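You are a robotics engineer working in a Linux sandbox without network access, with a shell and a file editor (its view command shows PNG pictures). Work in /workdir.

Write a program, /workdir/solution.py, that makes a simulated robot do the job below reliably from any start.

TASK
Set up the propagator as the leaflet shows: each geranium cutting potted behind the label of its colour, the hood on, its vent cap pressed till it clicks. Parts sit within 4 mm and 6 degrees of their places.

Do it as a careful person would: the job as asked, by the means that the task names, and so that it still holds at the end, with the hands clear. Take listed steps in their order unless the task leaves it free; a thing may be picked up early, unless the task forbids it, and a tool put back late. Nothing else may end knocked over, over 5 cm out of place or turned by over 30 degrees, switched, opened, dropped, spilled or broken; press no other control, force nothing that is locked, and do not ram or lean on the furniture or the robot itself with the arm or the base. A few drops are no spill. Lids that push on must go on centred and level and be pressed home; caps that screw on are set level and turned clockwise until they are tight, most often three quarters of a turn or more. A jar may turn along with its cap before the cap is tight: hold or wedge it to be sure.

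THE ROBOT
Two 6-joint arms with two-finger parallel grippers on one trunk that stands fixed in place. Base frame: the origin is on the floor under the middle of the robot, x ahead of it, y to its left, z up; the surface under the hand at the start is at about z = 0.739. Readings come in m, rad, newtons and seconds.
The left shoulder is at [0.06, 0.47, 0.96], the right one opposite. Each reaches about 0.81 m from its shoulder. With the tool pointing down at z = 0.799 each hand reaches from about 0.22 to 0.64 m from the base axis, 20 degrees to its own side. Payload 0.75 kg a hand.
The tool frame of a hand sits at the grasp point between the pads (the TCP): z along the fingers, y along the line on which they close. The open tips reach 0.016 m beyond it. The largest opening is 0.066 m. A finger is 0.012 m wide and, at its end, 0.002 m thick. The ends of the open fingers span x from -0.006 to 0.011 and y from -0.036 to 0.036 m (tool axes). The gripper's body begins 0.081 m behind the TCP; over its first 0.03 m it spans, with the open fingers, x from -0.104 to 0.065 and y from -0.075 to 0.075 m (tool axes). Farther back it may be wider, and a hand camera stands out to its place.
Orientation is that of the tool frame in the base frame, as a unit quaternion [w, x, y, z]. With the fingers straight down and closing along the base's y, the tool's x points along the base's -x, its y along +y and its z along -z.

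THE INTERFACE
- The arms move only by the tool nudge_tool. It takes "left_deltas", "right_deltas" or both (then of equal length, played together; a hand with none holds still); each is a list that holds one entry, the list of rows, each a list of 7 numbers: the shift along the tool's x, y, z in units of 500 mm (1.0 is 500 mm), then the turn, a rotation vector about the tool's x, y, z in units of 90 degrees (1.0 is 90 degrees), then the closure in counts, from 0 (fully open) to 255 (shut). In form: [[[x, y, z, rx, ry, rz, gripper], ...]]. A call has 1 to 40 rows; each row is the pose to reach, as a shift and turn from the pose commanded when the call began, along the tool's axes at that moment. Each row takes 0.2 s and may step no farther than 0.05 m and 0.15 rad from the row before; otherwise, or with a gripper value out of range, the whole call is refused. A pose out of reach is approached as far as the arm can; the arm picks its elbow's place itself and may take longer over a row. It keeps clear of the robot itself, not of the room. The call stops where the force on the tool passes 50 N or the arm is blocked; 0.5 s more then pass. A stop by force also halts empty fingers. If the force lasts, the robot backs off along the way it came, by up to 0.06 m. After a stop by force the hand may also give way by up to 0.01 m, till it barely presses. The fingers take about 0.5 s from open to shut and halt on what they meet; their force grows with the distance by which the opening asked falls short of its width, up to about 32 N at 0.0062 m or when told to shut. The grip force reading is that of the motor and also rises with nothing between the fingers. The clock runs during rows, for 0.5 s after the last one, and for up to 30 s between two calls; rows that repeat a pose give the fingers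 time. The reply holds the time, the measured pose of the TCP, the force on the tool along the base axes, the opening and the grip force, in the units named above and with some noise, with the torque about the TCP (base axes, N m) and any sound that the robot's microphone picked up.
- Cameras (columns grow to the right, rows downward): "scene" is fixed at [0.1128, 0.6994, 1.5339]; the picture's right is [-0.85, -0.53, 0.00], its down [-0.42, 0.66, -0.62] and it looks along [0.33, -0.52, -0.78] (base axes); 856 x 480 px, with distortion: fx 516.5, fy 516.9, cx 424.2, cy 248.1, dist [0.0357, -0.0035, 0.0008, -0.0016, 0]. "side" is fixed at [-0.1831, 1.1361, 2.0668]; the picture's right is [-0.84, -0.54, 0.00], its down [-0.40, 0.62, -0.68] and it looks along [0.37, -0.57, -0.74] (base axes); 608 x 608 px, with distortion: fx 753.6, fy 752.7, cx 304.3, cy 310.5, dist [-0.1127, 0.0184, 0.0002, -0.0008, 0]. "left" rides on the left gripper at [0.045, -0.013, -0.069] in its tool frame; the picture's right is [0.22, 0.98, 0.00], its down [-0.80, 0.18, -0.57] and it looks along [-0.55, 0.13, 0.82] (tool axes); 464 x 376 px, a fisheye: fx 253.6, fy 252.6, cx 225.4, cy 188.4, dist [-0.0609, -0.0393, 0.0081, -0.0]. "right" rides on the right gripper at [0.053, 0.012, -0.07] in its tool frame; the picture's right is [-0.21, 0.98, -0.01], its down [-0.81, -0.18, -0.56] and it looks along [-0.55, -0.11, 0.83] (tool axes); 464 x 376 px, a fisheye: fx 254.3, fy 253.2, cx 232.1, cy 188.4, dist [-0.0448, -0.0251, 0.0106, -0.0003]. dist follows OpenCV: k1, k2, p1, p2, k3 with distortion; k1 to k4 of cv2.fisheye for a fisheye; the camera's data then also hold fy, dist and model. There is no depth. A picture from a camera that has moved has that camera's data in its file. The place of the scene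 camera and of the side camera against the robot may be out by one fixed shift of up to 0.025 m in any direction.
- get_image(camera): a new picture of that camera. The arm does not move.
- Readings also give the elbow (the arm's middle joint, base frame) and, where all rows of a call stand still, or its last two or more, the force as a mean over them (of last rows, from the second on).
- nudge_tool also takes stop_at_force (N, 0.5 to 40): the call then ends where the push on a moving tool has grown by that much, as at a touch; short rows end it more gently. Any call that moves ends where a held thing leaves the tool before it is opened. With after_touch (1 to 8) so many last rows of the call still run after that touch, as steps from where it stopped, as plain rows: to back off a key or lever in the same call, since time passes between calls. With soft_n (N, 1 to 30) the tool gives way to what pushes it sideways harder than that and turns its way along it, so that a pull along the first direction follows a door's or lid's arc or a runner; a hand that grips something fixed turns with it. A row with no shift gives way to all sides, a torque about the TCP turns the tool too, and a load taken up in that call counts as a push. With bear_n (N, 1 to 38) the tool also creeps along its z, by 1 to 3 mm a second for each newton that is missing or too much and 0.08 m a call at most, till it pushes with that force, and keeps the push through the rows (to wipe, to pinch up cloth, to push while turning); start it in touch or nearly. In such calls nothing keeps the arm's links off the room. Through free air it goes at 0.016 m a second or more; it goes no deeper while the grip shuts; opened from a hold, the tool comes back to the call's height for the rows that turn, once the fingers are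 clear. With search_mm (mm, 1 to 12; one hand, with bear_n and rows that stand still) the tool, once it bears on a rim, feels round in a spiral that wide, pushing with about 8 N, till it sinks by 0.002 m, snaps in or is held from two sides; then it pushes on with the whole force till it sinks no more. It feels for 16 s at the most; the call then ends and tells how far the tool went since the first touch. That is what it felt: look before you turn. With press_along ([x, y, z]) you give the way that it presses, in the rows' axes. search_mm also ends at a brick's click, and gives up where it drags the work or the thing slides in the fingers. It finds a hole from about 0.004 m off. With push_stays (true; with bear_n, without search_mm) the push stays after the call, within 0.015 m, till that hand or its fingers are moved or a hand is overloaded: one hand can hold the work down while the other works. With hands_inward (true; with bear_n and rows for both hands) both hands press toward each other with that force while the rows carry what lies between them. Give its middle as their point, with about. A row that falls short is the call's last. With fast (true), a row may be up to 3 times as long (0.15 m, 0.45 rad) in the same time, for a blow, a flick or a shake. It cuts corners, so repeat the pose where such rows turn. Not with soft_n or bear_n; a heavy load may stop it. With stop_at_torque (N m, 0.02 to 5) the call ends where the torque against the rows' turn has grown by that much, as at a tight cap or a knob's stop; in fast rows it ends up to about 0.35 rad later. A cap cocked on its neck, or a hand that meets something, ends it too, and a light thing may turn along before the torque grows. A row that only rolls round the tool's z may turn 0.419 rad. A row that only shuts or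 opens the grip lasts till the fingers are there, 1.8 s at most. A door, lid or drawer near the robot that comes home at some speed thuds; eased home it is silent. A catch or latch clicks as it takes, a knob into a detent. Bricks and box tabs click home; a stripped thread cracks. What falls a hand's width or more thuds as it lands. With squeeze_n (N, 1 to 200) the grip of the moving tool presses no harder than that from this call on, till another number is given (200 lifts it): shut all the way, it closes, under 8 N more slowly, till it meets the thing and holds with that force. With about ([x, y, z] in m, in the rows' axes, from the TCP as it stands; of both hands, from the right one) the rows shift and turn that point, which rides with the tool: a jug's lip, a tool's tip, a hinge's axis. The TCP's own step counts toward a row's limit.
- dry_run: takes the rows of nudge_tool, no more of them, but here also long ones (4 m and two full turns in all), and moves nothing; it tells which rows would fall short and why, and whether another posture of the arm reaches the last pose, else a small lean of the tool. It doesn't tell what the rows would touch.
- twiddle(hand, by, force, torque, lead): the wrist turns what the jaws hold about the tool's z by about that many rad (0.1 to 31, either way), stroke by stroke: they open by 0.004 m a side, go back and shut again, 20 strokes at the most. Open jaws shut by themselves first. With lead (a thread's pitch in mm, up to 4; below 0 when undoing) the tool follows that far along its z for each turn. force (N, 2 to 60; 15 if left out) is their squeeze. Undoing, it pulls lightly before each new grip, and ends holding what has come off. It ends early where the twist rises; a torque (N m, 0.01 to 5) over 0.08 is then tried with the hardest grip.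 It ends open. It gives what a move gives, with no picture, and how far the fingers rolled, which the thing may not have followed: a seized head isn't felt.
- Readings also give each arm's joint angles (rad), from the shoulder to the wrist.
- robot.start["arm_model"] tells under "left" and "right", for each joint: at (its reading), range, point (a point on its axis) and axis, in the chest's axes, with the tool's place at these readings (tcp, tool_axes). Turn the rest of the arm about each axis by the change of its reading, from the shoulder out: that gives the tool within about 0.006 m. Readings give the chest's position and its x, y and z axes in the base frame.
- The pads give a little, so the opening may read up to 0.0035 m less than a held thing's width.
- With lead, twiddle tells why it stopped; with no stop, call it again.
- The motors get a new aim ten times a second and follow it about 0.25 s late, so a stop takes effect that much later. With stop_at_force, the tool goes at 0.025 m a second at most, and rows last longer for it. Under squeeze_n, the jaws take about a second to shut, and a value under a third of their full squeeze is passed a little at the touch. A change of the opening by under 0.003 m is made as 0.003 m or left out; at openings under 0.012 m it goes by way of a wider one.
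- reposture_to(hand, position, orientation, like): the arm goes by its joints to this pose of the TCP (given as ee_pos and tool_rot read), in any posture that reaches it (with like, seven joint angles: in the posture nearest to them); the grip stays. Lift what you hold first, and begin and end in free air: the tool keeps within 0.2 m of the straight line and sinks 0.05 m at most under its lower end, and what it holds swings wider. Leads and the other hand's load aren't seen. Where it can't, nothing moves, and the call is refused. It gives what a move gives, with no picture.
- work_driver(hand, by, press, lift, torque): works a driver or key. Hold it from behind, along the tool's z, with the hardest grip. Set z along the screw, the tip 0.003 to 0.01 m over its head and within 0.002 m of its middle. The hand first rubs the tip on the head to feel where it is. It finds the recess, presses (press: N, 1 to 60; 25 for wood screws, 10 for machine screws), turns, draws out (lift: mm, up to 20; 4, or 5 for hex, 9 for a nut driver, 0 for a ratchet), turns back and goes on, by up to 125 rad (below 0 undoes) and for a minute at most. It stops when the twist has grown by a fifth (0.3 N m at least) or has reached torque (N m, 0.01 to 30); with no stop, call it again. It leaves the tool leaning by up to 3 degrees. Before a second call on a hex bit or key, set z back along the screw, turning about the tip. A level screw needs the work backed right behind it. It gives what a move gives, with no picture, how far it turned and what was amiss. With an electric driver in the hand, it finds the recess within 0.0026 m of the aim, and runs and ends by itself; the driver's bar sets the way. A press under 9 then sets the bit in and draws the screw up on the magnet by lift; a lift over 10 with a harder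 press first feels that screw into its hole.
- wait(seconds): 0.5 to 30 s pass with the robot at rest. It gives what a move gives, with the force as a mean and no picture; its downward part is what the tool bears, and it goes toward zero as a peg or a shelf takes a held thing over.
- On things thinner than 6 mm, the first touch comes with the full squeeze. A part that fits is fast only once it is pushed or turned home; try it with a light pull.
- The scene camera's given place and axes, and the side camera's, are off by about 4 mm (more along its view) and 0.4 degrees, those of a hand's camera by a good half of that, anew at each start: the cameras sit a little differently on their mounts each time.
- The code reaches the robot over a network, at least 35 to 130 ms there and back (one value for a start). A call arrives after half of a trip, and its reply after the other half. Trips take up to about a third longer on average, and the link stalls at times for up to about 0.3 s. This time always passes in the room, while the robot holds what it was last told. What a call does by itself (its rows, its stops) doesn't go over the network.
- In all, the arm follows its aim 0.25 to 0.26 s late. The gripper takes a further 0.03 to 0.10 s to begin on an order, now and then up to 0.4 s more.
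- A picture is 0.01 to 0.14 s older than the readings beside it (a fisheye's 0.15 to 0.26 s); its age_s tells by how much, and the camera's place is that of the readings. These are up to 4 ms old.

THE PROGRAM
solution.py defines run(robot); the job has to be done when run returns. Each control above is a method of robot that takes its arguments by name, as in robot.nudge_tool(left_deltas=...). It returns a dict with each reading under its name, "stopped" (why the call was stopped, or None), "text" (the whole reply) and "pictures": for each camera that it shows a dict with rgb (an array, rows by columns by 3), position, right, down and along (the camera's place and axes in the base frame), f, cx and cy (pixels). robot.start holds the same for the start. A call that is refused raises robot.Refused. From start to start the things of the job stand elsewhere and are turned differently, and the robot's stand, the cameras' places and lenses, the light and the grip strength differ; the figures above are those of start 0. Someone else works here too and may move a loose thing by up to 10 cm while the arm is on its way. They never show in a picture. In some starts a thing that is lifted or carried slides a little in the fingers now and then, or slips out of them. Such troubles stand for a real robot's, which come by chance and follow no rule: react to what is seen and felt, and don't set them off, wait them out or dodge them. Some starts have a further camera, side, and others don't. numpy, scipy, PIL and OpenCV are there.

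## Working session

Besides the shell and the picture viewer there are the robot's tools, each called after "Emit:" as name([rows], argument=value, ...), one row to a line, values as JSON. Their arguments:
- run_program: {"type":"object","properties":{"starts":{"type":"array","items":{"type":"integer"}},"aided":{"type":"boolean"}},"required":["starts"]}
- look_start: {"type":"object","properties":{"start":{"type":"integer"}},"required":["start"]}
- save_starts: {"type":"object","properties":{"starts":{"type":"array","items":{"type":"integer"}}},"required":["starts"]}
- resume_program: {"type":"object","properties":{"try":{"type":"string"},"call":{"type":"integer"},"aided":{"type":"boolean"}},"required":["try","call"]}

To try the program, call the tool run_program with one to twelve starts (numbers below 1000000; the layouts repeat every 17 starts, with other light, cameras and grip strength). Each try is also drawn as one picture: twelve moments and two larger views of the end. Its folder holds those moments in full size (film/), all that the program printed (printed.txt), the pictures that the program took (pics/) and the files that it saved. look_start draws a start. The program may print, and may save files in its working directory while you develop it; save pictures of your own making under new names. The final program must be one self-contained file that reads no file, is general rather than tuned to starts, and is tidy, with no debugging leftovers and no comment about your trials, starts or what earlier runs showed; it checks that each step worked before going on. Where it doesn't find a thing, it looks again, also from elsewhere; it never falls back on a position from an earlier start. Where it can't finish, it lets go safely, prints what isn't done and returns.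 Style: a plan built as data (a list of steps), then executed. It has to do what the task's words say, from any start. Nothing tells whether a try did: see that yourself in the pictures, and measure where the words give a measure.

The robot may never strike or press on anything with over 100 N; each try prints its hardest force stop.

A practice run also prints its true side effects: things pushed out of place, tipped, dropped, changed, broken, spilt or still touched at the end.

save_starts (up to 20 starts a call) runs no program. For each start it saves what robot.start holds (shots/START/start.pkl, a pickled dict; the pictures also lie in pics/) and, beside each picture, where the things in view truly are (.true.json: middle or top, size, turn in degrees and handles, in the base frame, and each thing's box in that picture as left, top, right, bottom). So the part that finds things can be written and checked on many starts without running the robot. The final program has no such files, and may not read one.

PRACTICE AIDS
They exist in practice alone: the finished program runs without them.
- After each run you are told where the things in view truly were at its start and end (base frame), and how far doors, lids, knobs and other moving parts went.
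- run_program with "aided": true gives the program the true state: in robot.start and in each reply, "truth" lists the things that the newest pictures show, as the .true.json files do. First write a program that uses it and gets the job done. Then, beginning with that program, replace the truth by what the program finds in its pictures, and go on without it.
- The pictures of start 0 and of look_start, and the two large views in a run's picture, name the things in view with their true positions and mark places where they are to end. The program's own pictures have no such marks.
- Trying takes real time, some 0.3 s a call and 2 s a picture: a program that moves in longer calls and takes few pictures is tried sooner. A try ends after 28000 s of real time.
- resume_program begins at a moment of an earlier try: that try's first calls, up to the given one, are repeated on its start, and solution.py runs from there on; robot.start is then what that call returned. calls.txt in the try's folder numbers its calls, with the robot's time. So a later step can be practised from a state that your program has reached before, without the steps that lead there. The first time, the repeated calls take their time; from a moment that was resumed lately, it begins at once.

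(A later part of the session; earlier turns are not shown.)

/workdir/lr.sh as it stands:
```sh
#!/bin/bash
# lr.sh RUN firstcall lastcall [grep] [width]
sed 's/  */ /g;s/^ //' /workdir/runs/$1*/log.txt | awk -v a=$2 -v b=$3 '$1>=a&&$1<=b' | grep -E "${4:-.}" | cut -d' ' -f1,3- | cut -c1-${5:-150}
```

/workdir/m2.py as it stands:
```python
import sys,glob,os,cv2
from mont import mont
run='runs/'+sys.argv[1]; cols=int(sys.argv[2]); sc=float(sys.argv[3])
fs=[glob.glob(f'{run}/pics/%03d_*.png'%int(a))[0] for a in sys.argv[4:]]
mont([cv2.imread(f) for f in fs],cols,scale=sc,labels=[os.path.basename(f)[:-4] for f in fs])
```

```bash
cd /workdir && cp -r src src_047 && cp solution.py solution_047.py && cat ex8.py ex11.py && sh mk.sh && python -c "import ast;ast.parse(open('solution.py').read())"; cat src/50_arm.py
```

```text
def run(robot): dev_run(robot, _run)
def body(robot):
    w = resumed(RUN, STEP); w.tabletop = pickle.load(open(f"/workdir/runs/{RUN}/dev.pkl", "rb"))["checks"]["tabletop"]
    for a in w.arms.values(): a._read(robot.r.start)
    k = Worker(w); plan = make_plan(w); names = list(map(str, plan))
    for s in [plan[names.index(n)] for n in [STEP] + MORE]:
        if not carry_out(k, s): break
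    carry_out(k, Step("withdraw"))
def run(robot): dev_run(robot, body)
# ---------------------------------------------------------------- the arms

UPPER_ARM, FOREARM, HAND = np.array([0.05955, 0, 0.3]), 0.3, 0.1997
JOINT_RANGE = np.array([[-3.0, -1.0, 0.36, -2.9, 0.2, -3.0], [3.0, 1.21, 2.9, 2.9, 2.17, 3.0]])
FINGERTIP = np.array([4.1, 0, 15.85]) * MM
WIDEST = 66 * MM
NEAREST = 0.14  # that the tool may come to the shoulder's upright axis
ROW_TIME, TURN_RATE = 0.2, 0.65
BRISK, STEADY, GENTLE, CREEP = 0.2, 0.07, 0.025, 0.005
CLICK = re.compile("heard:.*(click|snap)")

FINGERS = {side: finger_shape(side) for side in (-1, 1)}
HAND_SHAPE = Shape(0, [box("hand", (-35, 40), (-75, 75), (-150, -81)), box("hand", (-106, -30), (-30, 30), (-150, -81)),
                    box("hand", (30, 68), (-32, 32), (-115, -62)), box("hand", (-35, 35), (-45, 45), (-235, -150))])
LINK_SHAPES = (Shape(0, [box("hand", (-30, 85), (-55, 55), (-60, 335))]),
               Shape(0, [box("hand", (-30, 30), (-50, 50), (0, 310))]))


def links_of(joints):
    """Poses of upper arm, forearm and tool, seen from the shoulder."""
    upper = turn(Z * joints[0]) @ turn(Y * joints[1])
    fore = upper @ pose(UPPER_ARM, rotation(Y * joints[2]))
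    wrist = fore @ pose(Z * FOREARM, rotation(Z * joints[3]) @ rotation(Y * joints[4]))
    return upper, fore, wrist @ pose(Z * HAND, rotation(Z * joints[5]))


def joints_of(tool):
    """Joint angles, elbow up, for a tool pose seen from the shoulder. Out of reach, the arm is stretched."""
    wrist = tool[:3, 3] - tool[:3, 2] * HAND
    upper, crook = np.linalg.norm(UPPER_ARM), math.atan2(UPPER_ARM[0], UPPER_ARM[2])
    bend = math.acos(np.clip((wrist @ wrist - upper ** 2 - FOREARM ** 2) / (2 * upper * FOREARM), -1, 1))
    swing = math.atan2(wrist[1], wrist[0])
    lift = (math.atan2(math.hypot(*wrist[:2]), wrist[2]) - crook
            - math.atan2(FOREARM * math.sin(bend), upper + FOREARM * math.cos(bend)))
    rest = (rotation(Z * swing) @ rotation(Y * (lift + bend + crook))).T @ tool[:3, :3]
    return np.array([swing, lift, bend + crook, math.atan2(rest[1, 2], rest[0, 2]), lean(rest),
                     math.atan2(rest[2, 1], -rest[2, 0])])


def hand_pose(fingertip, yaw, pitch=0.0):
    """The tool with its fingertips at a point: pointing down, tilted by pitch toward the direction yaw."""
    return pose(fingertip, rotation(Z * yaw) @ rotation(Y * (math.pi - pitch))) @ pose(-FINGERTIP)


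def in_mm(frame):
    return frame @ np.diag([MM, MM, MM, 1])


def hand_parts(tool, gap):
    return [(HAND_SHAPE, in_mm(tool))] + [(FINGERS[side], in_mm(tool @ pose(Y * side * gap / 2))) for side in FINGERS]


class Trouble(Exception):
    """A step went wrong in a way that calls for a fresh look."""


class Arm:
    """Moves a hand to true poses: it allows for the believed calibration and for the lag of its soft joints."""

    def __init__(self, world, robot, side):
        self.world, self.robot, self.side = world, robot, side
        self.belief = belief = world.belief
        start = robot.start
        self.outward = 1 if side == "left" else -1
        self.shoulder = pose(np.add(start["chest position"], start["arm_model"][side]["point"][1]))
        self.stand = belief.add(spread([6, 6, 1], 0.2))
        self.offsets = belief.add(np.array([0.8, 0.5, 0.5, 3, 2.5, 3.5]) * DEG)
        self.jitter = belief.add(np.zeros(6))
        self.mount = belief.add(spread([1.8, 1.8, 3], 0.25))
        self.closure, self.held, self.clicked = 0, None, False
        self._read(start)
        self._lose_command()
        self.lag = np.zeros((2, 6))
        self.direction = np.zeros(6)
        self.aim = self.joints

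        self.lens = inverse(self.command) @ Picture(side, start["pictures"][side]).told
        self.tool = Frame(belief, np.r_[self.stand, self.offsets, self.jitter],
                          lambda state: self._links(state, self.joints)[2])
        self.fingers = [Thing(world, f"{side} finger", FINGERS[way], scaled=False) for way in FINGERS]

    def _read(self, reply):
        mirror = np.array([-1, 1, 1, -1, 1, -1]) if self.side == "left" else 1
        self.joints = np.delete(reply[f"{self.side}_joint angles"], 2) * mirror
        self.gap = reply[f"{self.side}_finger_gap"]
        self.forget_jitter()
        return reply

    def forget_jitter(self):
        self.belief.reset(self.jitter, np.full(6, 0.0008))

    def _links(self, state, joints):
        shoulder = self.shoulder @ twist(state[self.stand])
        return [shoulder @ link for link in links_of(joints + state[self.offsets] + state[self.jitter])]

    def camera(self):
        joints = self.joints
        return Frame(self.belief, np.r_[self.tool.index, self.mount],
                     lambda state: self._links(state, joints)[2] @ self.lens @ twist(state[self.mount]))

    def fingers_in(self, picture):
        """The fingers, placed as they were when the hand's camera took a picture."""
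        tool = Frame(self.belief, picture.camera.index,
                     lambda state: picture.camera.at(state) @ inverse(self.lens @ twist(state[self.mount])))
        for finger, way in zip(self.fingers, FINGERS):
            finger.put(tool, pose(Y * way * self.gap / 2), spread([0, 0.1, 0], 0))
        return self.fingers

    def screens(self, camera):
        """The arm's parts that can hide things from a camera."""
        *links, tool = self._links(self.belief.mean, self.joints)
        parts = [*zip(LINK_SHAPES, map(in_mm, links)), *hand_parts(tool, self.gap)]
        return parts[-2:] if camera == self.side else parts

    def tool_for(self, goal):
        """The tool pose that brings the held part to a goal."""
        return goal @ inverse(self.held.pose) @ self.tool.pose

    def joints_for(self, tool):
        state = self.belief.mean
        return joints_of(inverse(self.shoulder @ twist(state[self.stand])) @ tool) - state[self.offsets]

    def leeway(self, tool):
        """How far, in rad, the joints stay from their limits at this pose: negative where it is out of reach."""
        joints = self.joints_for(tool)
        return min((joints - JOINT_RANGE[0]).min(), (JOINT_RANGE[1] - joints).min())

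    def overhang(self, tool):
        """How far out from the shoulder the arm's weight lies: the mean of elbow, wrist and tool."""
        _, fore, hand = links_of(self.joints_for(tool))
        return sum(math.hypot(*point[:2]) for point in (fore[:3, 3], moved(fore, Z * FOREARM), hand[:3, 3])) / 3

    def within_reach(self, tool):
        """The pose, drawn in as far as the arm's length requires, or pushed out to clear the trunk."""
        offset = (self.shoulder[:3, 3] - tool[:3, 3]) * [1, 1, 0]
        tool = pose(unit(offset) * min(0.0, np.linalg.norm(offset) - NEAREST)) @ tool
        for _ in range(100):
            joints = self.joints_for(tool)
            if joints[2] > JOINT_RANGE[0, 2] and joints[1] < JOINT_RANGE[1, 1]:
                break
            tool = pose(unit(offset) * 3 * MM) @ tool
        return tool

    def _command_for(self, joints):
        """The pose to ask for so that the joints, which sag and rub, come to rest at these angles."""
        self.direction = np.clip(self.direction + (joints - self.aim) / 0.0015, -1, 1)
        self.aim = joints
        heft = self.held.kind.heft if self.held else 0.0
        lever = np.linalg.norm(moved(links_of(joints)[1], Z * FOREARM)[:2]) * (1 + heft)
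        sag = np.array([0, -4 - 45 * lever, -7 - 14 * heft, 0, 0, 0]) / 1000
        friction = np.array([2.5, 6 + 23 * lever, 4, 2, 2, 2.5]) / 1000
        learnt = self.lag.mean(0) + self.direction * (self.lag[1] - self.lag[0]) / 2
        asked = joints + sag + friction * self.direction + learnt
        return self.shoulder @ links_of(np.clip(asked, JOINT_RANGE[0] - 0.03, JOINT_RANGE[1] + 0.01))[2]

    def _learn(self):
        miss = np.clip(self.aim - self.joints, -0.03, 0.03)
        shares = np.full((2, 6), 0.75)
        shares[int(self.direction[1] < 0), 1] = 0.2
        self.lag = np.clip(self.lag + shares * miss, -0.06, 0.06)
        self.aim = self.aim - 0.75 * miss
        self.command_known &= bool(np.abs(self.lag).max() < 0.045)

    def send(self, commands, closing=0, **options):
        """Play commanded poses, one a row, while the fingers close by so many counts a row."""
        poses = subdivided([self.command, *commands], 0.049, 0.148)
        for first in range(0, len(poses), 20):
            steps = [inverse(self.command) @ each for each in poses[first:first + 20]]
            rows = []
            for step in steps:
                self.closure = min(255, self.closure + closing)
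                rows.append(np.r_[step[:3, 3] / 0.5, rotation_vector(step) / (90 * DEG)].tolist() + [self.closure])
            reply = self._read(self.robot.nudge_tool(**{f"{self.side}_deltas": [rows]}, **options))
            self.command = poses[first + len(steps) - 1]
            self.clicked |= bool(CLICK.search(reply["text"]))
            self.command_known &= "out of reach" not in reply["text"]
            if reply["stopped"]:
                self._lose_command()
                break
        return reply

    def _lose_command(self):
        self.command, self.command_known = self.shoulder @ links_of(self.joints)[2], False

    def _paced(self, path, speed):
        """Joint angles one row apart along a path: easing in and out, and slow where the joints have far to go."""
        path = [self.within_reach(tool) for tool in path[:1] + subdivided(path, 0.015, 0.1)]
        joints = np.array([self.joints_for(tool) for tool in path])
        steps = np.c_[list(map(gap_between, path, path[1:])), abs(np.diff(joints[:, 1:3], axis=0))]
        rates = speed, min(TURN_RATE, 20 * speed), 1.5 * speed + 0.03, 3 * speed + 0.06
        clock = np.cumsum([0, *(steps / rates).max(1) + 1e-6])
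        strides = np.ones(math.ceil(clock[-1] / ROW_TIME) + 1)
        strides[[0, -1]] = 0.6, 0.4
        places = np.interp(np.cumsum(strides) / strides.sum() * clock[-1], clock, np.arange(len(path))) - 1e-9
        return [self.joints_for(blend(path[int(place)], path[int(place) + 1], place % 1)) for place in places]

    def follow(self, path, speed=STEADY, touching=False):
        """Move the tool along true poses. In free air, what it falls short by is allowed for from then on."""
        commands = [self._command_for(joints) for joints in self._paced([self.tool.pose, *path], speed)]
        reply = self.send(commands + commands[-1:])
        if reply["stopped"]:
            raise Trouble(f"the {self.side} arm was stopped: {reply['stopped']}")
        if not touching:
            self._learn()

    def travel(self, goal):
        """Rise above everything on the table, swing over and come down to the goal."""
        if self.held or not self.command_known:
            self.follow([self._aloft(self.tool.pose)])
        if not self.command_known:
            self._renew_command()
        self.follow([*self._swing(goal), goal], self.held.kind.pace if self.held else BRISK)

    def _swing(self, goal):
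        """Poses aloft that lead over a goal: evenly in the joints, and with the hand kept level if they allow it."""
        ends = [self.joints_for(self.within_reach(self._aloft(tool))) for tool in (self.tool.pose, goal)]
        even = [self._links(self.belief.mean, joints)[2] for joints in np.clip(np.linspace(*ends, 13), *JOINT_RANGE)]
        ups = np.linspace(even[0][2, :3], even[-1][2, :3], len(even))
        level = [self.within_reach(self._aloft(tool @ turn(arc(up, tool[2, :3])))) for tool, up in zip(even, ups)]
        strides = np.diff([self.joints_for(tool) for tool in level], axis=0)
        return level if min(map(self.leeway, level)) > -0.02 and abs(strides).max() < 0.9 else map(self._aloft, even)

    def _aloft(self, tool):
        parts = hand_parts(tool, self.gap)
        if self.held:
            parts.append((self.held.shape, tool @ inverse(self.tool.pose) @ self.held.model))
        return raised(tool, max(0.0, self.world.ceiling() + 0.01 * bool(self.held) - lowest(parts)))

    def _renew_command(self):
        """After a stop the commanded pose is unknown: set it afresh where the hand is, or else on the next way."""
        position = self.command[:3, 3].tolist()
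        x, y, z, w = Rotation.from_matrix(self.command[:3, :3]).as_quat().tolist()
        with contextlib.suppress(self.robot.Refused):
            self._read(self.robot.reposture_to(hand=self.side, position=position, orientation=[w, x, y, z]))
            self.lag[:] = 0
            self.command_known = True

    def view(self, point, swerve=0.0, pitch=0.0, distance=0.3):
        """A tool pose from which the hand's camera faces a point. swerve turns it from the shoulder's line of sight."""
        x, y, _ = point - self.shoulder[:3, 3]
        return self.facing(point, hand_pose((0, 0, 0), math.atan2(y, x) + swerve, pitch), distance)

    def facing(self, point, tool, distance):
        """The tool pose shifted so that the hand's camera faces a point from that far."""
        return self.within_reach(self._aloft(pose(point - moved(tool @ self.lens, Z * distance)) @ tool))

    def park(self):
        spot = self.shoulder[:3, 3] + [0.25, 0.2 * self.outward, 0.04]
        goal = hand_pose(spot, 30 * DEG * self.outward)
        if self.held:
            goal[:3, :3] = rotation(Z * (0.6 * self.outward - self.joints[0])) @ self.tool.pose[:3, :3]
            goal[:2, 3] += goal[:2, 2] * HAND / 2
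        if gap_between(self.tool.pose, goal)[0] > 0.06:
            self.travel(goal)

    def open_to(self, gap):
        closure = round(255 * max(0.0, 1 - gap / WIDEST))
        if closure != self.closure:
            self.closure = closure
            self.send([self.command])

    def let_go(self, gap):
        """Open the fingers and draw them back. Should they catch inside a rim, they are first lifted out of it."""
        held_gap = self.gap
        self.open_to(gap)
        if self.gap < gap - 5 * MM:
            self.open_to(held_gap + 3 * MM)
            self.follow([raised(self.tool.pose, 0.01)], GENTLE)
            self.open_to(gap)
        self.follow([raised(self.tool.pose @ pose(-Z * 0.04), 0.04)])
        self.open_to(WIDEST)

    def shut(self, squeeze):
        self.send([self.command] * ((255 - self.closure) // 15 + 3), closing=15, squeeze_n=squeeze)

    def press_down(self, forces):
        """Push on what lies under the fingertips, harder and harder until it clicks, and ease off again."""
        start = moved(self.tool.pose, FINGERTIP)

        def recentred(rise):
            drift = (moved(self.tool.pose, FINGERTIP) - start) * [1, 1, 0]
            return [pose((Z * rise - drift) * share) @ self.command for share in (0.25, 0.5, 0.75, 1)]

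        for force in forces:
            commands = recentred(0)
            self.send(commands + commands[-1:] * 8, bear_n=force, press_along=(-self.tool.pose[2, :3]).tolist())
            if self.clicked:
                break
        for _ in range(15):
            if moved(self.tool.pose, FINGERTIP)[2] < start[2] + 0.015:
                self.send(recentred(0.012))
        self._lose_command()
```

Emit:
run_program(starts=[205,210,212,213,214,215,216,217], aided=true)

```text
start 205: the program ran to its end; ended at 980 s after 507 calls; force stops 0; side effects: none; picture: runs/048_start205/film.png
truly, at the start (base frame, m): propagator base middle [0.487, 0.141, 0.773], turned -90.0 degrees; pot grid middle [0.352, 0.152, 0.753], turned -92.0 degrees; clay pot middle [0.358, 0.352, 0.775], turned -127.0 degrees; red geranium cutting middle [0.442, -0.067, 0.8], turned -118.0 degrees; red plant label middle [0.563, 0.482, 0.785], turned 73.0 degrees; clay pot middle [0.291, 0.507, 0.775], turned -98.0 degrees; white geranium cutting middle [0.356, -0.17, 0.8], turned -126.0 degrees; white plant label middle [0.532, 0.391, 0.785], turned 93.0 degrees; clay pot middle [0.456, 0.343, 0.775], turned -71.0 degrees; pink geranium cutting middle [0.362, -0.034, 0.8], turned -134.0 degrees; pink plant label middle [0.564, 0.428, 0.785], turned 82.0 degrees; clay pot middle [0.396, 0.481, 0.775], turned -118.0 degrees; purple geranium cutting middle [0.472, -0.187, 0.8], turned -43.0 degrees; purple plant label middle [0.531, 0.343, 0.785], turned 88.0 degrees; clear hood middle [0.65, 0.07, 0.807], turned -83.0 degrees; vent cap middle [0.601, -0.119, 0.758], turned -98.0 degrees
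truly, at the end (base frame, m): propagator base middle [0.479, 0.143, 0.773], turned -92.0 degrees; pot grid middle [0.479, 0.142, 0.781], turned -91.0 degrees; clay pot middle [0.494, 0.244, 0.783], turned -171.0 degrees; red geranium cutting middle [0.491, 0.243, 0.812], turned -105.0 degrees; red plant label middle [0.443, 0.245, 0.788], turned -91.0 degrees; clay pot middle [0.49, 0.109, 0.783], turned 10.0 degrees; white geranium cutting middle [0.491, 0.176, 0.812], turned 13.0 degrees; white plant label middle [0.443, 0.178, 0.788], turned 88.0 degrees; clay pot middle [0.492, 0.176, 0.783], turned -71.0 degrees; pink geranium cutting middle [0.492, 0.109, 0.812], turned -130.0 degrees; pink plant label middle [0.441, 0.11, 0.788], turned 88.0 degrees; clay pot middle [0.488, 0.041, 0.783], turned -117.0 degrees; purple geranium cutting middle [0.49, 0.041, 0.812], turned -70.0 degrees; purple plant label middle [0.441, 0.041, 0.788], turned 89.0 degrees; clear hood middle [0.478, 0.143, 0.847], turned -91.0 degrees; vent cap middle [0.476, 0.053, 0.891], turned -67.0 degrees

start 210: the program ran to its end; ended at 1188 s after 609 calls; force stops 0; side effects: none; picture: runs/048_start210/film.png
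truly, at the start (base frame, m): propagator base middle [0.47, 0.285, 0.759], turned -75.0 degrees; pot grid middle [0.337, 0.275, 0.74], turned 102.0 degrees; clay pot middle [0.337, 0.467, 0.762], turned -82.0 degrees; red geranium cutting middle [0.473, 0.032, 0.786], turned -52.0 degrees; red plant label middle [0.551, 0.568, 0.772], turned 81.0 degrees; clay pot middle [0.302, 0.648, 0.762], turned -80.0 degrees; white geranium cutting middle [0.367, 0.056, 0.786], turned -60.0 degrees; white plant label middle [0.495, 0.483, 0.772], turned -113.0 degrees; clay pot middle [0.423, 0.485, 0.762], turned -82.0 degrees; pink geranium cutting middle [0.378, -0.063, 0.786], turned -99.0 degrees; pink plant label middle [0.535, 0.524, 0.772], turned -98.0 degrees; clay pot middle [0.409, 0.609, 0.762], turned -103.0 degrees; purple geranium cutting middle [0.43, -0.025, 0.786], turned 119.0 degrees; purple plant label middle [0.55, 0.623, 0.772], turned -106.0 degrees; clear hood middle [0.651, 0.223, 0.793], turned -75.0 degrees; vent cap middle [0.566, 0.036, 0.745], turned -113.0 degrees
truly, at the end (base frame, m): propagator base middle [0.464, 0.31, 0.759], turned -80.0 degrees; pot grid middle [0.465, 0.309, 0.768], turned -80.0 degrees; clay pot middle [0.493, 0.213, 0.77], turned -88.0 degrees; red geranium cutting middle [0.464, 0.413, 0.798], turned 139.0 degrees; red plant label middle [0.406, 0.404, 0.773], turned 10.0 degrees; clay pot middle [0.461, 0.41, 0.77], turned -155.0 degrees; white geranium cutting middle [0.471, 0.347, 0.798], turned -61.0 degrees; white plant label middle [0.425, 0.337, 0.775], turned 100.0 degrees; clay pot middle [0.471, 0.345, 0.77], turned -100.0 degrees; pink geranium cutting middle [0.48, 0.28, 0.798], turned 6.0 degrees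; pink plant label middle [0.436, 0.271, 0.775], turned 100.0 degrees; clay pot middle [0.482, 0.279, 0.77], turned -165.0 degrees; purple geranium cutting middle [0.493, 0.21, 0.798], turned -156.0 degrees; purple plant label middle [0.447, 0.203, 0.775], turned -80.0 degrees; clear hood middle [0.651, 0.223, 0.793], turned -75.0 degrees; vent cap middle [0.566, 0.036, 0.745], turned -113.0 degrees

start 212: the program ran to its end; ended at 1020 s after 553 calls; force stops 0; side effects: none; picture: runs/048_start212/film.png
truly, at the start (base frame, m): propagator base middle [0.537, 0.151, 0.762], turned -90.0 degrees; pot grid middle [0.384, 0.166, 0.743], turned -97.0 degrees; clay pot middle [0.356, 0.36, 0.765], turned -90.0 degrees; red geranium cutting middle [0.401, -0.03, 0.788], turned -103.0 degrees; red plant label middle [0.613, 0.432, 0.775], turned 109.0 degrees; clay pot middle [0.425, 0.476, 0.765], turned -78.0 degrees; white geranium cutting middle [0.32, -0.027, 0.788], turned -85.0 degrees; white plant label middle [0.581, 0.517, 0.775], turned -67.0 degrees; clay pot middle [0.457, 0.401, 0.765], turned -93.0 degrees; pink geranium cutting middle [0.478, -0.196, 0.788], turned -89.0 degrees; pink plant label middle [0.584, 0.476, 0.775], turned 113.0 degrees; clay pot middle [0.495, 0.511, 0.765], turned -89.0 degrees; purple geranium cutting middle [0.494, -0.058, 0.788], turned -66.0 degrees; purple plant label middle [0.61, 0.377, 0.775], turned -76.0 degrees; clear hood middle [0.68, 0.169, 0.795], turned -89.0 degrees; vent cap middle [0.533, -0.093, 0.748], turned -109.0 degrees
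truly, at the end (base frame, m): propagator base middle [0.535, 0.151, 0.762], turned -90.0 degrees; pot grid middle [0.536, 0.151, 0.77], turned -90.0 degrees; clay pot middle [0.547, 0.183, 0.772], turned -74.0 degrees; red geranium cutting middle [0.546, 0.249, 0.8], turned -86.0 degrees; red plant label middle [0.502, 0.25, 0.777], turned 90.0 degrees; clay pot middle [0.547, 0.053, 0.772], turned 27.0 degrees; white geranium cutting middle [0.545, 0.184, 0.8], turned -65.0 degrees; white plant label middle [0.501, 0.184, 0.777], turned -90.0 degrees; clay pot middle [0.547, 0.118, 0.772], turned -167.0 degrees; pink geranium cutting middle [0.548, 0.119, 0.8], turned -66.0 degrees; pink plant label middle [0.501, 0.118, 0.777], turned 90.0 degrees; clay pot middle [0.547, 0.249, 0.772], turned -135.0 degrees; purple geranium cutting middle [0.548, 0.053, 0.8], turned -21.0 degrees; purple plant label middle [0.5, 0.052, 0.777], turned -90.0 degrees; clear hood middle [0.535, 0.152, 0.834], turned -90.0 degrees; vent cap middle [0.534, 0.065, 0.877], turned -50.0 degrees

start 213: the program ran to its end; ended at 1172 s after 613 calls; force stops 0; side effects: none; picture: runs/048_start213/film.png
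truly, at the start (base frame, m): propagator base middle [0.507, 0.241, 0.755], turned 85.0 degrees; pot grid middle [0.345, 0.245, 0.736], turned -83.0 degrees; clay pot middle [0.319, 0.462, 0.757], turned -67.0 degrees; red geranium cutting middle [0.329, -0.041, 0.781], turned -112.0 degrees; red plant label middle [0.572, 0.559, 0.767], turned -100.0 degrees; clay pot middle [0.324, 0.543, 0.757], turned -119.0 degrees; white geranium cutting middle [0.517, -0.061, 0.781], turned -80.0 degrees; white plant label middle [0.584, 0.592, 0.767], turned 73.0 degrees; clay pot middle [0.41, 0.453, 0.757], turned -68.0 degrees; pink geranium cutting middle [0.373, 0.06, 0.781], turned -72.0 degrees; pink plant label middle [0.547, 0.467, 0.767], turned 67.0 degrees; clay pot middle [0.471, 0.561, 0.757], turned 5.0 degrees; purple geranium cutting middle [0.449, 0.035, 0.781], turned -86.0 degrees; purple plant label middle [0.579, 0.512, 0.767], turned -98.0 degrees; clear hood middle [0.666, 0.295, 0.788], turned -86.0 degrees; vent cap middle [0.576, -0.008, 0.741], turned -74.0 degrees
truly, at the end (base frame, m): propagator base middle [0.505, 0.243, 0.755], turned 85.0 degrees; pot grid middle [0.506, 0.242, 0.763], turned -95.0 degrees; clay pot middle [0.525, 0.341, 0.765], turned -13.0 degrees; red geranium cutting middle [0.526, 0.337, 0.793], turned 2.0 degrees; red plant label middle [0.477, 0.345, 0.77], turned 85.0 degrees; clay pot middle [0.514, 0.209, 0.765], turned 91.0 degrees; white geranium cutting middle [0.52, 0.272, 0.793], turned 94.0 degrees; white plant label middle [0.472, 0.279, 0.77], turned 85.0 degrees; clay pot middle [0.519, 0.275, 0.765], turned -24.0 degrees; pink geranium cutting middle [0.516, 0.21, 0.793], turned -119.0 degrees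; pink plant label middle [0.467, 0.211, 0.77], turned 85.0 degrees; clay pot middle [0.508, 0.143, 0.765], turned -86.0 degrees; purple geranium cutting middle [0.51, 0.14, 0.793], turned -99.0 degrees; purple plant label middle [0.46, 0.147, 0.77], turned 85.0 degrees; clear hood middle [0.504, 0.244, 0.827], turned -95.0 degrees; vent cap middle [0.496, 0.157, 0.871], turned -80.0 degrees

start 214: the program ran to its end; ended at 944 s after 499 calls; force stops 0; side effects: none; picture: runs/048_start214/film.png
truly, at the start (base frame, m): propagator base middle [0.55, 0.129, 0.756], turned -97.0 degrees; pot grid middle [0.407, 0.144, 0.737], turned -92.0 degrees; clay pot middle [0.41, 0.352, 0.759], turned -81.0 degrees; red geranium cutting middle [0.5, -0.144, 0.782], turned -102.0 degrees; red plant label middle [0.589, 0.413, 0.768], turned 92.0 degrees; clay pot middle [0.392, 0.48, 0.759], turned -84.0 degrees; white geranium cutting middle [0.363, -0.103, 0.782], turned -72.0 degrees; white plant label middle [0.578, 0.355, 0.768], turned 101.0 degrees; clay pot middle [0.5, 0.374, 0.759], turned -87.0 degrees; pink geranium cutting middle [0.464, -0.091, 0.782], turned -57.0 degrees; pink plant label middle [0.585, 0.509, 0.768], turned 92.0 degrees; clay pot middle [0.515, 0.463, 0.759], turned -105.0 degrees; purple geranium cutting middle [0.417, -0.165, 0.782], turned -74.0 degrees; purple plant label middle [0.597, 0.468, 0.768], turned 94.0 degrees; clear hood middle [0.688, 0.081, 0.789], turned -96.0 degrees; vent cap middle [0.627, -0.131, 0.742], turned -46.0 degrees
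truly, at the end (base frame, m): propagator base middle [0.547, 0.131, 0.756], turned -97.0 degrees; pot grid middle [0.547, 0.131, 0.764], turned -98.0 degrees; clay pot middle [0.562, 0.162, 0.766], turned 76.0 degrees; red geranium cutting middle [0.569, 0.229, 0.794], turned -135.0 degrees; red plant label middle [0.525, 0.233, 0.771], turned 82.0 degrees; clay pot middle [0.571, 0.227, 0.766], turned 43.0 degrees; white geranium cutting middle [0.56, 0.161, 0.794], turned 13.0 degrees; white plant label middle [0.515, 0.169, 0.771], turned 82.0 degrees; clay pot middle [0.546, 0.032, 0.766], turned 178.0 degrees; pink geranium cutting middle [0.553, 0.1, 0.794], turned 1.0 degrees; pink plant label middle [0.507, 0.103, 0.771], turned -97.0 degrees; clay pot middle [0.554, 0.098, 0.766], turned -96.0 degrees; purple geranium cutting middle [0.547, 0.031, 0.794], turned -122.0 degrees; purple plant label middle [0.5, 0.038, 0.771], turned 82.0 degrees; clear hood middle [0.547, 0.131, 0.828], turned -97.0 degrees; vent cap middle [0.537, 0.045, 0.871], turned -52.0 degrees

start 215: the program ran to its end; ended at 850 s after 459 calls; force stops 0; side effects: none; picture: runs/048_start215/film.png
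truly, at the start (base frame, m): propagator base middle [0.47, 0.264, 0.767], turned -93.0 degrees; pot grid middle [0.338, 0.278, 0.748], turned -93.0 degrees; clay pot middle [0.327, 0.462, 0.769], turned -95.0 degrees; red geranium cutting middle [0.345, 0.097, 0.792], turned -58.0 degrees; red plant label middle [0.536, 0.499, 0.778], turned 62.0 degrees; clay pot middle [0.379, 0.615, 0.769], turned -52.0 degrees; white geranium cutting middle [0.464, -0.004, 0.792], turned -7.0 degrees; white plant label middle [0.569, 0.632, 0.778], turned -110.0 degrees; clay pot middle [0.446, 0.476, 0.769], turned -101.0 degrees; pink geranium cutting middle [0.345, -0.073, 0.792], turned -54.0 degrees; pink plant label middle [0.536, 0.542, 0.778], turned -110.0 degrees; clay pot middle [0.437, 0.549, 0.769], turned -92.0 degrees; purple geranium cutting middle [0.494, 0.083, 0.792], turned -53.0 degrees; purple plant label middle [0.535, 0.585, 0.778], turned 74.0 degrees; clear hood middle [0.623, 0.299, 0.798], turned -89.0 degrees; vent cap middle [0.64, 0.12, 0.753], turned -86.0 degrees
truly, at the end (base frame, m): propagator base middle [0.476, 0.259, 0.767], turned -93.0 degrees; pot grid middle [0.476, 0.26, 0.774], turned -93.0 degrees; clay pot middle [0.488, 0.29, 0.776], turned -53.0 degrees; red geranium cutting middle [0.49, 0.356, 0.803], turned -113.0 degrees; red plant label middle [0.446, 0.356, 0.781], turned 87.0 degrees; clay pot middle [0.492, 0.354, 0.776], turned -38.0 degrees; white geranium cutting middle [0.489, 0.289, 0.803], turned 111.0 degrees; white plant label middle [0.443, 0.294, 0.781], turned 87.0 degrees; clay pot middle [0.481, 0.164, 0.776], turned -104.0 degrees; pink geranium cutting middle [0.483, 0.226, 0.803], turned 99.0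 degrees; pink plant label middle [0.441, 0.229, 0.781], turned 87.0 degrees; clay pot middle [0.485, 0.227, 0.776], turned -138.0 degrees; purple geranium cutting middle [0.482, 0.163, 0.803], turned -72.0 degrees; purple plant label middle [0.437, 0.166, 0.781], turned -93.0 degrees; clear hood middle [0.476, 0.259, 0.836], turned -93.0 degrees; vent cap middle [0.471, 0.175, 0.877], turned -90.0 degrees

start 216: the program ran to its end; ended at 1020 s after 556 calls; force stops 0; side effects: none; picture: runs/048_start216/film.png
truly, at the start (base frame, m): propagator base middle [0.462, 0.284, 0.769], turned -93.0 degrees; pot grid middle [0.33, 0.271, 0.75], turned -90.0 degrees; clay pot middle [0.314, 0.502, 0.771], turned -50.0 degrees; red geranium cutting middle [0.431, 0.078, 0.795], turned -110.0 degrees; red plant label middle [0.513, 0.591, 0.781], turned 104.0 degrees; clay pot middle [0.325, 0.627, 0.771], turned -125.0 degrees; white geranium cutting middle [0.375, -0.056, 0.795], turned -69.0 degrees; white plant label middle [0.519, 0.556, 0.781], turned -84.0 degrees; clay pot middle [0.428, 0.509, 0.771], turned -71.0 degrees; pink geranium cutting middle [0.326, 0.095, 0.795], turned -103.0 degrees; pink plant label middle [0.557, 0.508, 0.781], turned 89.0 degrees; clay pot middle [0.419, 0.651, 0.771], turned -97.0 degrees; purple geranium cutting middle [0.509, -0.007, 0.795], turned -64.0 degrees; purple plant label middle [0.517, 0.662, 0.781], turned -80.0 degrees; clear hood middle [0.636, 0.318, 0.802], turned -91.0 degrees; vent cap middle [0.642, 0.119, 0.755], turned -88.0 degrees
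truly, at the end (base frame, m): propagator base middle [0.464, 0.278, 0.769], turned -94.0 degrees; pot grid middle [0.464, 0.277, 0.777], turned -93.0 degrees; clay pot middle [0.481, 0.375, 0.779], turned -23.0 degrees; red geranium cutting middle [0.481, 0.373, 0.806], turned 9.0 degrees; red plant label middle [0.433, 0.378, 0.784], turned 87.0 degrees; clay pot middle [0.469, 0.18, 0.779], turned 158.0 degrees; white geranium cutting middle [0.476, 0.308, 0.806], turned 47.0 degrees; white plant label middle [0.43, 0.313, 0.784], turned 87.0 degrees; clay pot middle [0.477, 0.31, 0.779], turned -43.0 degrees; pink geranium cutting middle [0.474, 0.246, 0.806], turned -124.0 degrees; pink plant label middle [0.426, 0.248, 0.784], turned -93.0 degrees; clay pot middle [0.473, 0.245, 0.779], turned -85.0 degrees; purple geranium cutting middle [0.47, 0.182, 0.806], turned 7.0 degrees; purple plant label middle [0.423, 0.181, 0.784], turned -93.0 degrees; clear hood middle [0.465, 0.281, 0.847], turned -93.0 degrees; vent cap middle [0.642, 0.119, 0.755], turned -88.0 degrees

start 217: the program ran to its end; ended at 1024 s after 544 calls; force stops 0; side effects: none; picture: runs/048_start217/film.png
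truly, at the start (base frame, m): propagator base middle [0.53, 0.136, 0.77], turned -87.0 degrees; pot grid middle [0.391, 0.117, 0.75], turned -83.0 degrees; clay pot middle [0.342, 0.332, 0.772], turned -90.0 degrees; red geranium cutting middle [0.423, -0.221, 0.796], turned -96.0 degrees; red plant label middle [0.586, 0.482, 0.782], turned 118.0 degrees; clay pot middle [0.325, 0.423, 0.772], turned -70.0 degrees; white geranium cutting middle [0.582, -0.089, 0.796], turned -103.0 degrees; white plant label middle [0.566, 0.45, 0.782], turned 104.0 degrees; clay pot middle [0.438, 0.348, 0.772], turned -87.0 degrees; pink geranium cutting middle [0.434, -0.091, 0.796], turned 150.0 degrees; pink plant label middle [0.605, 0.41, 0.782], turned 106.0 degrees; clay pot middle [0.516, 0.391, 0.772], turned -85.0 degrees; purple geranium cutting middle [0.519, -0.21, 0.796], turned -86.0 degrees; purple plant label middle [0.601, 0.361, 0.782], turned 112.0 degrees; clear hood middle [0.688, 0.1, 0.803], turned -95.0 degrees; vent cap middle [0.666, -0.158, 0.755], turned 43.0 degrees
truly, at the end (base frame, m): propagator base middle [0.525, 0.136, 0.77], turned -87.0 degrees; pot grid middle [0.526, 0.137, 0.778], turned -87.0 degrees; clay pot middle [0.537, 0.171, 0.78], turned -71.0 degrees; red geranium cutting middle [0.53, 0.238, 0.808], turned -91.0 degrees; red plant label middle [0.483, 0.238, 0.785], turned 93.0 degrees; clay pot middle [0.533, 0.239, 0.78], turned -109.0 degrees; white geranium cutting middle [0.536, 0.171, 0.808], turned -93.0 degrees; white plant label middle [0.488, 0.169, 0.785], turned 93.0 degrees; clay pot middle [0.543, 0.036, 0.78], turned -159.0 degrees; pink geranium cutting middle [0.542, 0.103, 0.808], turned -135.0 degrees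; pink plant label middle [0.491, 0.102, 0.785], turned 93.0 degrees; clay pot middle [0.539, 0.103, 0.78], turned -142.0 degrees; purple geranium cutting middle [0.545, 0.035, 0.808], turned -109.0 degrees; purple plant label middle [0.495, 0.035, 0.785], turned 93.0 degrees; clear hood middle [0.525, 0.137, 0.843], turned -87.0 degrees; vent cap middle [0.706, -0.076, 0.755], turned 43.0 degrees
```

```bash
cd /workdir; python sm.py 048; grep -n "CHECKPOINT seat red label" runs/048_start210/log.txt
```

```text
## 048_start205 179:relay-whcu | 495:heard: snap | 507:The propagator is set up.
## 048_start210 125:moved white pot | 301:ins-relax5 | 513:SEAT red label False [-1.3 -4.7 -3.3] 1 | 523:seat red label: the fingers missed the red label | 534:FIND red label 9.00+0.40 e6 | 534:SEAT red label False [-4.4 -0.3 -6.3] 10 | 544:seat red label: the fingers missed the red label | 555:FIND red label 9.00+0.44 e11 | 555:SEAT red label False [-3.8 2.1 -12.8] 13 | 561:seat red label: the red label GONE | 572:FIND red label 9.00+0.41 e16 | 572:SEAT red label False [-1.3 13.5 -14.8] 28 | 609:Not done: seat red label, seat pink label, seat white label, seat purp
## 048_start212 205:relay-picu | 346:ins-pula | 427:relay-ca | 464:seat hood: the hood GONE | 475:FIND hood 0.74+0.66 e8 | 542:heard: snap | 553:The propagator is set up.
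## 048_start213 148:moved red pot | 194:relay-whcu | 235:SLIDE white cutting [4 -16 1] tilt 1 left 17 | 353:ins-pula | 379:SEAT purple label False [-0.8 4.3 0.1] 3 | 478:relay-ca | 520:stopped in row 6 (left hand): the held thing left the tool; the comman | 520:seat hood: the left arm was stopped: stopped in row 6 (left hand): the | 532:FIND hood 0.44+0.45 e6 | 603:heard: snap | 613:The propagator is set up.
## 048_start214 157:relay-recu | 485:heard: snap | 499:The propagator is set up.
## 048_start215 428:ins-ca | 450:heard: snap | 459:The propagator is set up.
## 048_start216 408:SEAT hood False [-3.3 0.9 1.3] 2 | 419:stopped in row 10 (left hand): the held thing left the tool; the comma | 419:seat hood: the left arm was stopped: stopped in row 10 (left hand): th | 431:FIND hood NONE e0 | 437:FIND hood NONE e0 | 444:FIND hood NONE e0 | 453:FIND hood NONE e0 | 459:FIND hood NONE e0 | 466:FIND hood NONE e0 | 475:FIND hood NONE e0 | 481:FIND hood NONE e0 | 488:FIND hood NONE e0 | 556:Not done: seat hood, inspect hood, seat cap, press cap
## 048_start217 56:ins-gr | 166:relay-recu | 213:relay-whcu | 224:seat white cutting: the fingers missed the white cutting | 236:FIND white cutting 0.89+1.00 e8 | 236:relay-whcu | 494:seat cap: no hand can get at the cap | 503:FIND cap 0.86+0.97 e5 | 503:seat cap: no hand can get at the cap | 513:FIND cap 0.84+0.96 e5 | 513:seat cap: no hand can get at the cap | 523:FIND cap 0.80+0.97 e5 | 544:Not done: seat cap, press cap
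308:266 473.9 === CHECKPOINT seat red label
```

```bash
cd /workdir && bash lr.sh 048_start210 266 345 . 130
```

```text
266 look#77 l base n6 0.99 err[ 1.1 -0.2 1.3] yaw-0 tilt 0/0
266 COLOUR purple cutting 1.00
266 SHOWS purple cutting True -1.00
266 SEAT purple cutting True [ 0. 0. -0.] 1 err[1.3 1.6 2.4] yaw0 tilt 1/0
266 === CHECKPOINT seat red label
266 ROUTE red label 2.1 ('left', 0, 0.0, False) 0s
267 move l [547.9 472.5 140. ] miss [ 0.9 0.8 4.2 0.2 -0.5 -0.1] F [-1.6 -0.2 -2.6]
268 look#78 l red label n1 0.83 err[ 0.5 -0. 1. ] yaw-1 tilt 0/0
270 move l [553.5 567.4 114.6] miss [ 1.8 -1.2 -1. -0.1 -0.1 0.1] F [ 2.3 -0.8 2.9]
271 look#79 l red label n1 0.96 err[ 1.1 -0.8 1.1] yaw-1 tilt 0/0
272 move l [554. 566.7 76.7] miss [-0.2 0.3 -0.3 -0.1 0.1 0.1] F [ 1.1 -0.3 2.3]
273 look#80 l red label n1 0.85 err[ 0.9 -0.7 1.3] yaw-0 tilt 0/0
274 move l [553.9 566.8 63.9] miss [ 0.7 0.6 0.6 0.1 -0.1 0.1] F [2.1 1.2 1.8]
275 move l [553.9 566.8 54.9] miss [-0.9 0.6 -1.1 0.1 0.2 0.2] F [2.3 1.4 2.3]
276 shut gap 1.9
277 move l [558. 565.3 93.3] miss [-1.8 -1.6 -3.1 -0.2 0.4 -0.4] F [-2.3 -0.6 -5.7]
278 look#81 l red label n1 0.80 err[ 0.9 -1.6 1. ] yaw-0 tilt 1/1
279 move l [556.1 563.7 198. ] miss [-0.7 -0.6 -0.5 -0.2 -0.2 -0.2] F [-0.8 0.3 -4.7]
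281 move l [409. 372.4 120.3] miss [ 3.2 0.7 2.7 0.1 -0.4 0.2] F [ 1.6 -0.6 3.7]
282 look#82 l base n3 0.96 err[0.9 0.4 1.3] yaw-0 tilt 0/0
282 look#82 l red label n1 0.79 err[ 1.6 -0.9 1.1] yaw-0 tilt 0/1
283 move l [411. 364.7 90.6] miss [ 1.5 -0.6 1.8 -0. -0.2 0. ] F [1.9 0.2 3.4]
284 look#83 l base n3 0.95 err[1. 0.2 1.2] yaw-0 tilt 0/0
284 look#83 l red label n1 0.60 err[ 1.4 -0.9 1.5] yaw-0 tilt 13/12
285 move l [410.2 364.3 76.6] miss [ 3.3 -0.4 7.9 0. -0.6 0. ] F [ 0.5 -1.2 17.3]
286 move l [408.3 364.4 76.7] miss [ 4.1 -1.1 6.7 -0.1 -1.1 -0.4] F [ 3.9 -2. 18.4]
287 move l [407. 364.9 76.9] miss [ 3.6 -1.6 6.6 -0.2 -1. -0.3] F [-0.3 -0.4 10.9]
288 move l [407.1 365.4 77.1] miss [ 3.6 -2.3 6.6 -0.3 -1.1 -0.4] F [ 1.1 -1.2 12. ]
289 move l [407.1 366. 77.2] miss [ 3.4 -2. 6.7 -0.2 -1. -0.3] F [-0.6 -0.5 9.9]
290 move l [406.7 365.8 77.2] miss [ 3.7 -1.8 6.7 -0.1 -1.1 -0.4] F [ 3.7 -3.2 10.9]
291 move l [407.4 365.8 77.1] miss [ 3.4 -1.5 6.6 -0.2 -1. -0.2] F [-2.1 0.4 13.9]
292 move l [407.9 365.7 77.1] miss [ 3.4 -1.4 6.7 -0.2 -1. -0.2] F [-2.9 1. 13.9]
293 move l [406.9 365.3 77. ] miss [ 3.9 -0.8 6.8 -0. -1.1 -0.3] F [ 2.1 -1.2 12.1]
294 move l [405.9 364.6 77. ] miss [ 4.6 -0. 6.7 0. -1.2 -0.2] F [ 0.3 0.1 13. ]
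295 move l [405.2 364. 76.9] miss [ 2. 0.3 3.7 -0.1 -0.6 -0.2] F [-2. 0.9 4.9]
296 move l [406. 361. 74.9] miss [ 2.4 2.3 4.9 0.1 -0.7 -0.2] F [-4.5 4.1 9.1]
297 move l [408.4 360.4 72.4] miss [ 2.2 -1.4 4.9 0. -0.6 -0. ] F [ 1.5 -3.3 11.7]
298 move l [408.6 364.9 72.3] miss [ 2.9 -4.1 6.2 -0.2 -0.5 -0. ] F [ 5.4 -5.2 5.1]
300 move l [406.3 375.1 70. ] miss [ 4.4 -7.2 10.7 -0.6 -1.4 -0.2] F [ 5.2 -6.1 11.6]
301 move l [404.4 378.3 62.2] miss [ 8.4 -10.9 18. -1.6 -2.7 -0.2] F [-3.4 -7.9 25.5]
301 INSERT red label False [ 6.2 4.1 26.7]
302 move l [409.4 371.7 117.4] miss [-0.5 -0.2 -1.3 0.2 0.2 -0.2] F [-0.9 -0.4 -4.5]
303 look#84 l base n3 0.82 err[ 0.9 -0.2 1.2] yaw-0 tilt 0/0
303 look#84 l red label n1 0.57 err[ 3.2 -4. 2. ] yaw0 tilt 2/11
303 SLIDE red label [-1 4 -1] tilt 11 left 4
304 move l [411.3 365. 87.3] miss [ 0.7 -0.7 1.8 0.1 -0.2 -0.1] F [ 2.3 -0.5 3.3]
305 look#85 l base n3 0.75 red pot:0.4 err[ 0.4 -0.2 1.3] yaw-0 tilt 0/0
305 look#85 l red label n1 0.64 err[ 2.4 -3.6 1.8] yaw1 tilt 13/24
306 move l [409.4 365.2 73.1] miss [ 3.8 -2. 7.4 -0.2 -0.9 0.2] F [ 2.4 -2.1 14.3]
307 move l [407.2 366.2 73.5] miss [ 3. -1.6 4.6 -0.2 -0.7 -0. ] F [ 1.5 -1.2 7. ]
308 move l [407.4 366.2 73.5] miss [ 3.5 -1.5 4.5 -0.2 -0.9 -0.1] F [ 5.9 -4.1 12.2]
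309 move l [407. 366.1 73.6] miss [ 3.4 -2. 4.4 -0.3 -0.8 -0.4] F [ 0.7 -1. 6.8]
310 move l [407.1 366.5 73.6] miss [ 3.3 -2.4 4.4 -0.4 -0.8 0. ] F [ 1.1 -2.3 5.8]
311 move l [407.6 367. 73.7] miss [ 3. -2.5 4.4 -0.5 -0.8 0.2] F [ 1.6 -2.4 6.6]
312 move l [407. 367. 73.8] miss [ 3.6 -2.5 4.3 -0.5 -0.9 0.1] F [ 5.8 -4.5 6.5]
313 move l [406.4 367. 73.8] miss [ 3.6 -2.6 4.3 -0.5 -0.9 -0.2] F [ 3.8 -2.7 4.1]
314 move l [407.2 367.4 73.8] miss [ 3.2 -2.4 4.1 -0.5 -0.8 0. ] F [ 2.5 -2.5 7.6]
315 move l [408.2 367.4 73.7] miss [ 3.1 -3.3 4.1 -0.5 -0.9 -0.1] F [ 1. -1.9 5.3]
316 move l [408.4 368. 73.8] miss [ 2.6 -3.5 4.1 -0.6 -0.7 -0.1] F [ 1.7 -2.7 4.8]
317 move l [406.9 367.8 74. ] miss [ 3.3 -3.2 4. -0.5 -0.9 -0.5] F [ 5.7 -4.9 7.1]
318 move l [406. 367.5 74. ] miss [ 3.7 -2.7 4. -0.6 -1. -0.2] F [ 2.8 -1.6 3.8]
319 move l [407.4 364.3 70.9] miss [ 3.1 -0.2 6.6 -0.4 -0.9 -0.2] F [-4.2 1.1 9.5]
320 move l [407.7 363.4 68.5] miss [ 3.6 -2.4 6.7 -0.2 -0.9 0.1] F [ 3.4 -4.3 12.6]
321 move l [407. 366.5 68.2] miss [ 4.5 -3.5 8.1 -0.2 -1. -0. ] F [ 5.6 -5.7 5.3]
323 move l [404.4 374.5 65.8] miss [ 6.4 -5. 12.8 -0.6 -1.8 -0.1] F [ 5.5 -5.6 11. ]
323 INSERT red label False [ 3.2 2.2 27.3]
324 move l [408.9 371.9 115.2] miss [-1.3 0.4 -0.1 0.2 0.3 0.1] F [-1.1 -0.2 -4.9]
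325 look#86 l base n3 0.86 err[-0.9 -0.7 1.3] yaw-1 tilt 0/0
325 look#86 l red label n1 0.74 err[ 3.3 -4.3 3.4] yaw1 tilt 2/18
325 SLIDE red label [-2 4 -2] tilt 18 left 5
326 move l [409.7 365.5 85. ] miss [ 2.1 -0.6 1.8 -0.3 -0.3 -0.2] F [ 1.4 -0.2 3.9]
327 look#87 l base n3 0.86 err[-0.9 -0.9 1.3] yaw-1 tilt 0/0
327 look#87 l red label n1 0.60 err[ 2.9 -5.3 2.4] yaw1 tilt 13/29
327 SLIDE red label [-2 5 -1] tilt 29 left 5
328 move l [408. 365.1 83.9] miss [ 2.5 -0.6 2.3 -0.3 -0.3 0.1] F [ 3.1 -1.5 3. ]
329 look#88 l base n3 0.81 err[-0.9 -0.9 1.3] yaw-1 tilt 0/0
329 look#88 l red label n1 0.63 err[ 3.5 -5.1 1.8] yaw2 tilt 12/28
329 SLIDE red label [-3 4 -1] tilt 28 left 5
330 move l [407.7 365.3 70.6] miss [ 4.6 -1.1 6.1 -0.4 -1. 0. ] F [ 2.9 -1.5 10.5]
331 move l [405.4 365.8 71. ] miss [ 5.7 -3. 5.9 -0.4 -1.5 -0.4] F [0.4 0.3 7.6]
332 move l [403.9 367.2 71.4] miss [ 6. -3.7 5.7 -0.7 -1.6 -0.4] F [ 3.2 -3.7 5.1]
333 move l [403.3 368.2 71.7] miss [ 5.1 -4. 5. -0.7 -1.3 -0.3] F [ 1.3 -2.4 5.3]
334 move l [404. 368.6 71.7] miss [ 4.2 -3.9 4.6 -0.7 -1.2 0.2] F [ 1.6 -3. 5.9]
335 move l [404.3 368.5 71.6] miss [ 3.7 -3.4 4.7 -0.6 -1. 0. ] F [-0.3 -2.4 6. ]
336 move l [405.8 368.4 71.4] miss [ 3.4 -3.7 4.7 -0.7 -0.9 -0. ] F [ 1.3 -3.6 7.6]
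337 move l [406.3 368.6 71.4] miss [ 3.8 -4.4 4.6 -0.9 -1. -0. ] F [ 5.3 -5.2 9.4]
338 move l [405.1 368.9 71.6] miss [ 3.8 -3.8 4.7 -0.7 -1. -0.1] F [ 0.4 -3.4 4. ]
339 move l [404.4 368.3 71.6] miss [ 3.4 -3.9 3.9 -0.7 -0.9 -0.2] F [ 1. -1.9 5.6]
340 move l [404.6 368.4 71.5] miss [ 3.2 -3.9 3.9 -0.7 -0.8 -0.2] F [ 5.2 -4.9 8. ]
341 move l [406.8 368.9 71.4] miss [ 3. -3.9 3.9 -0.7 -0.9 0.4] F [ 3. -4.4 7.7]
342 move l [407.4 369. 71.3] miss [ 3.3 -4.1 3.9 -0.7 -0.9 0. ] F [ 0. -2.3 7.5]
343 move l [407.1 365.7 68.5] miss [ 3.2 -1.8 6.5 -0.5 -1.1 0. ] F [-4.5 0.5 9.6]
344 move l [406.7 364.8 66.2] miss [ 5.5 -3.3 6.9 -0.7 -1.2 -0.1] F [ 1.7 -3.3 9.9]
345 move l [404.5 367.6 65.9] miss [ 6.5 -4.7 8. -0.6 -1.4 -0.5] F [ 9.1 -6.7 4.1]
```

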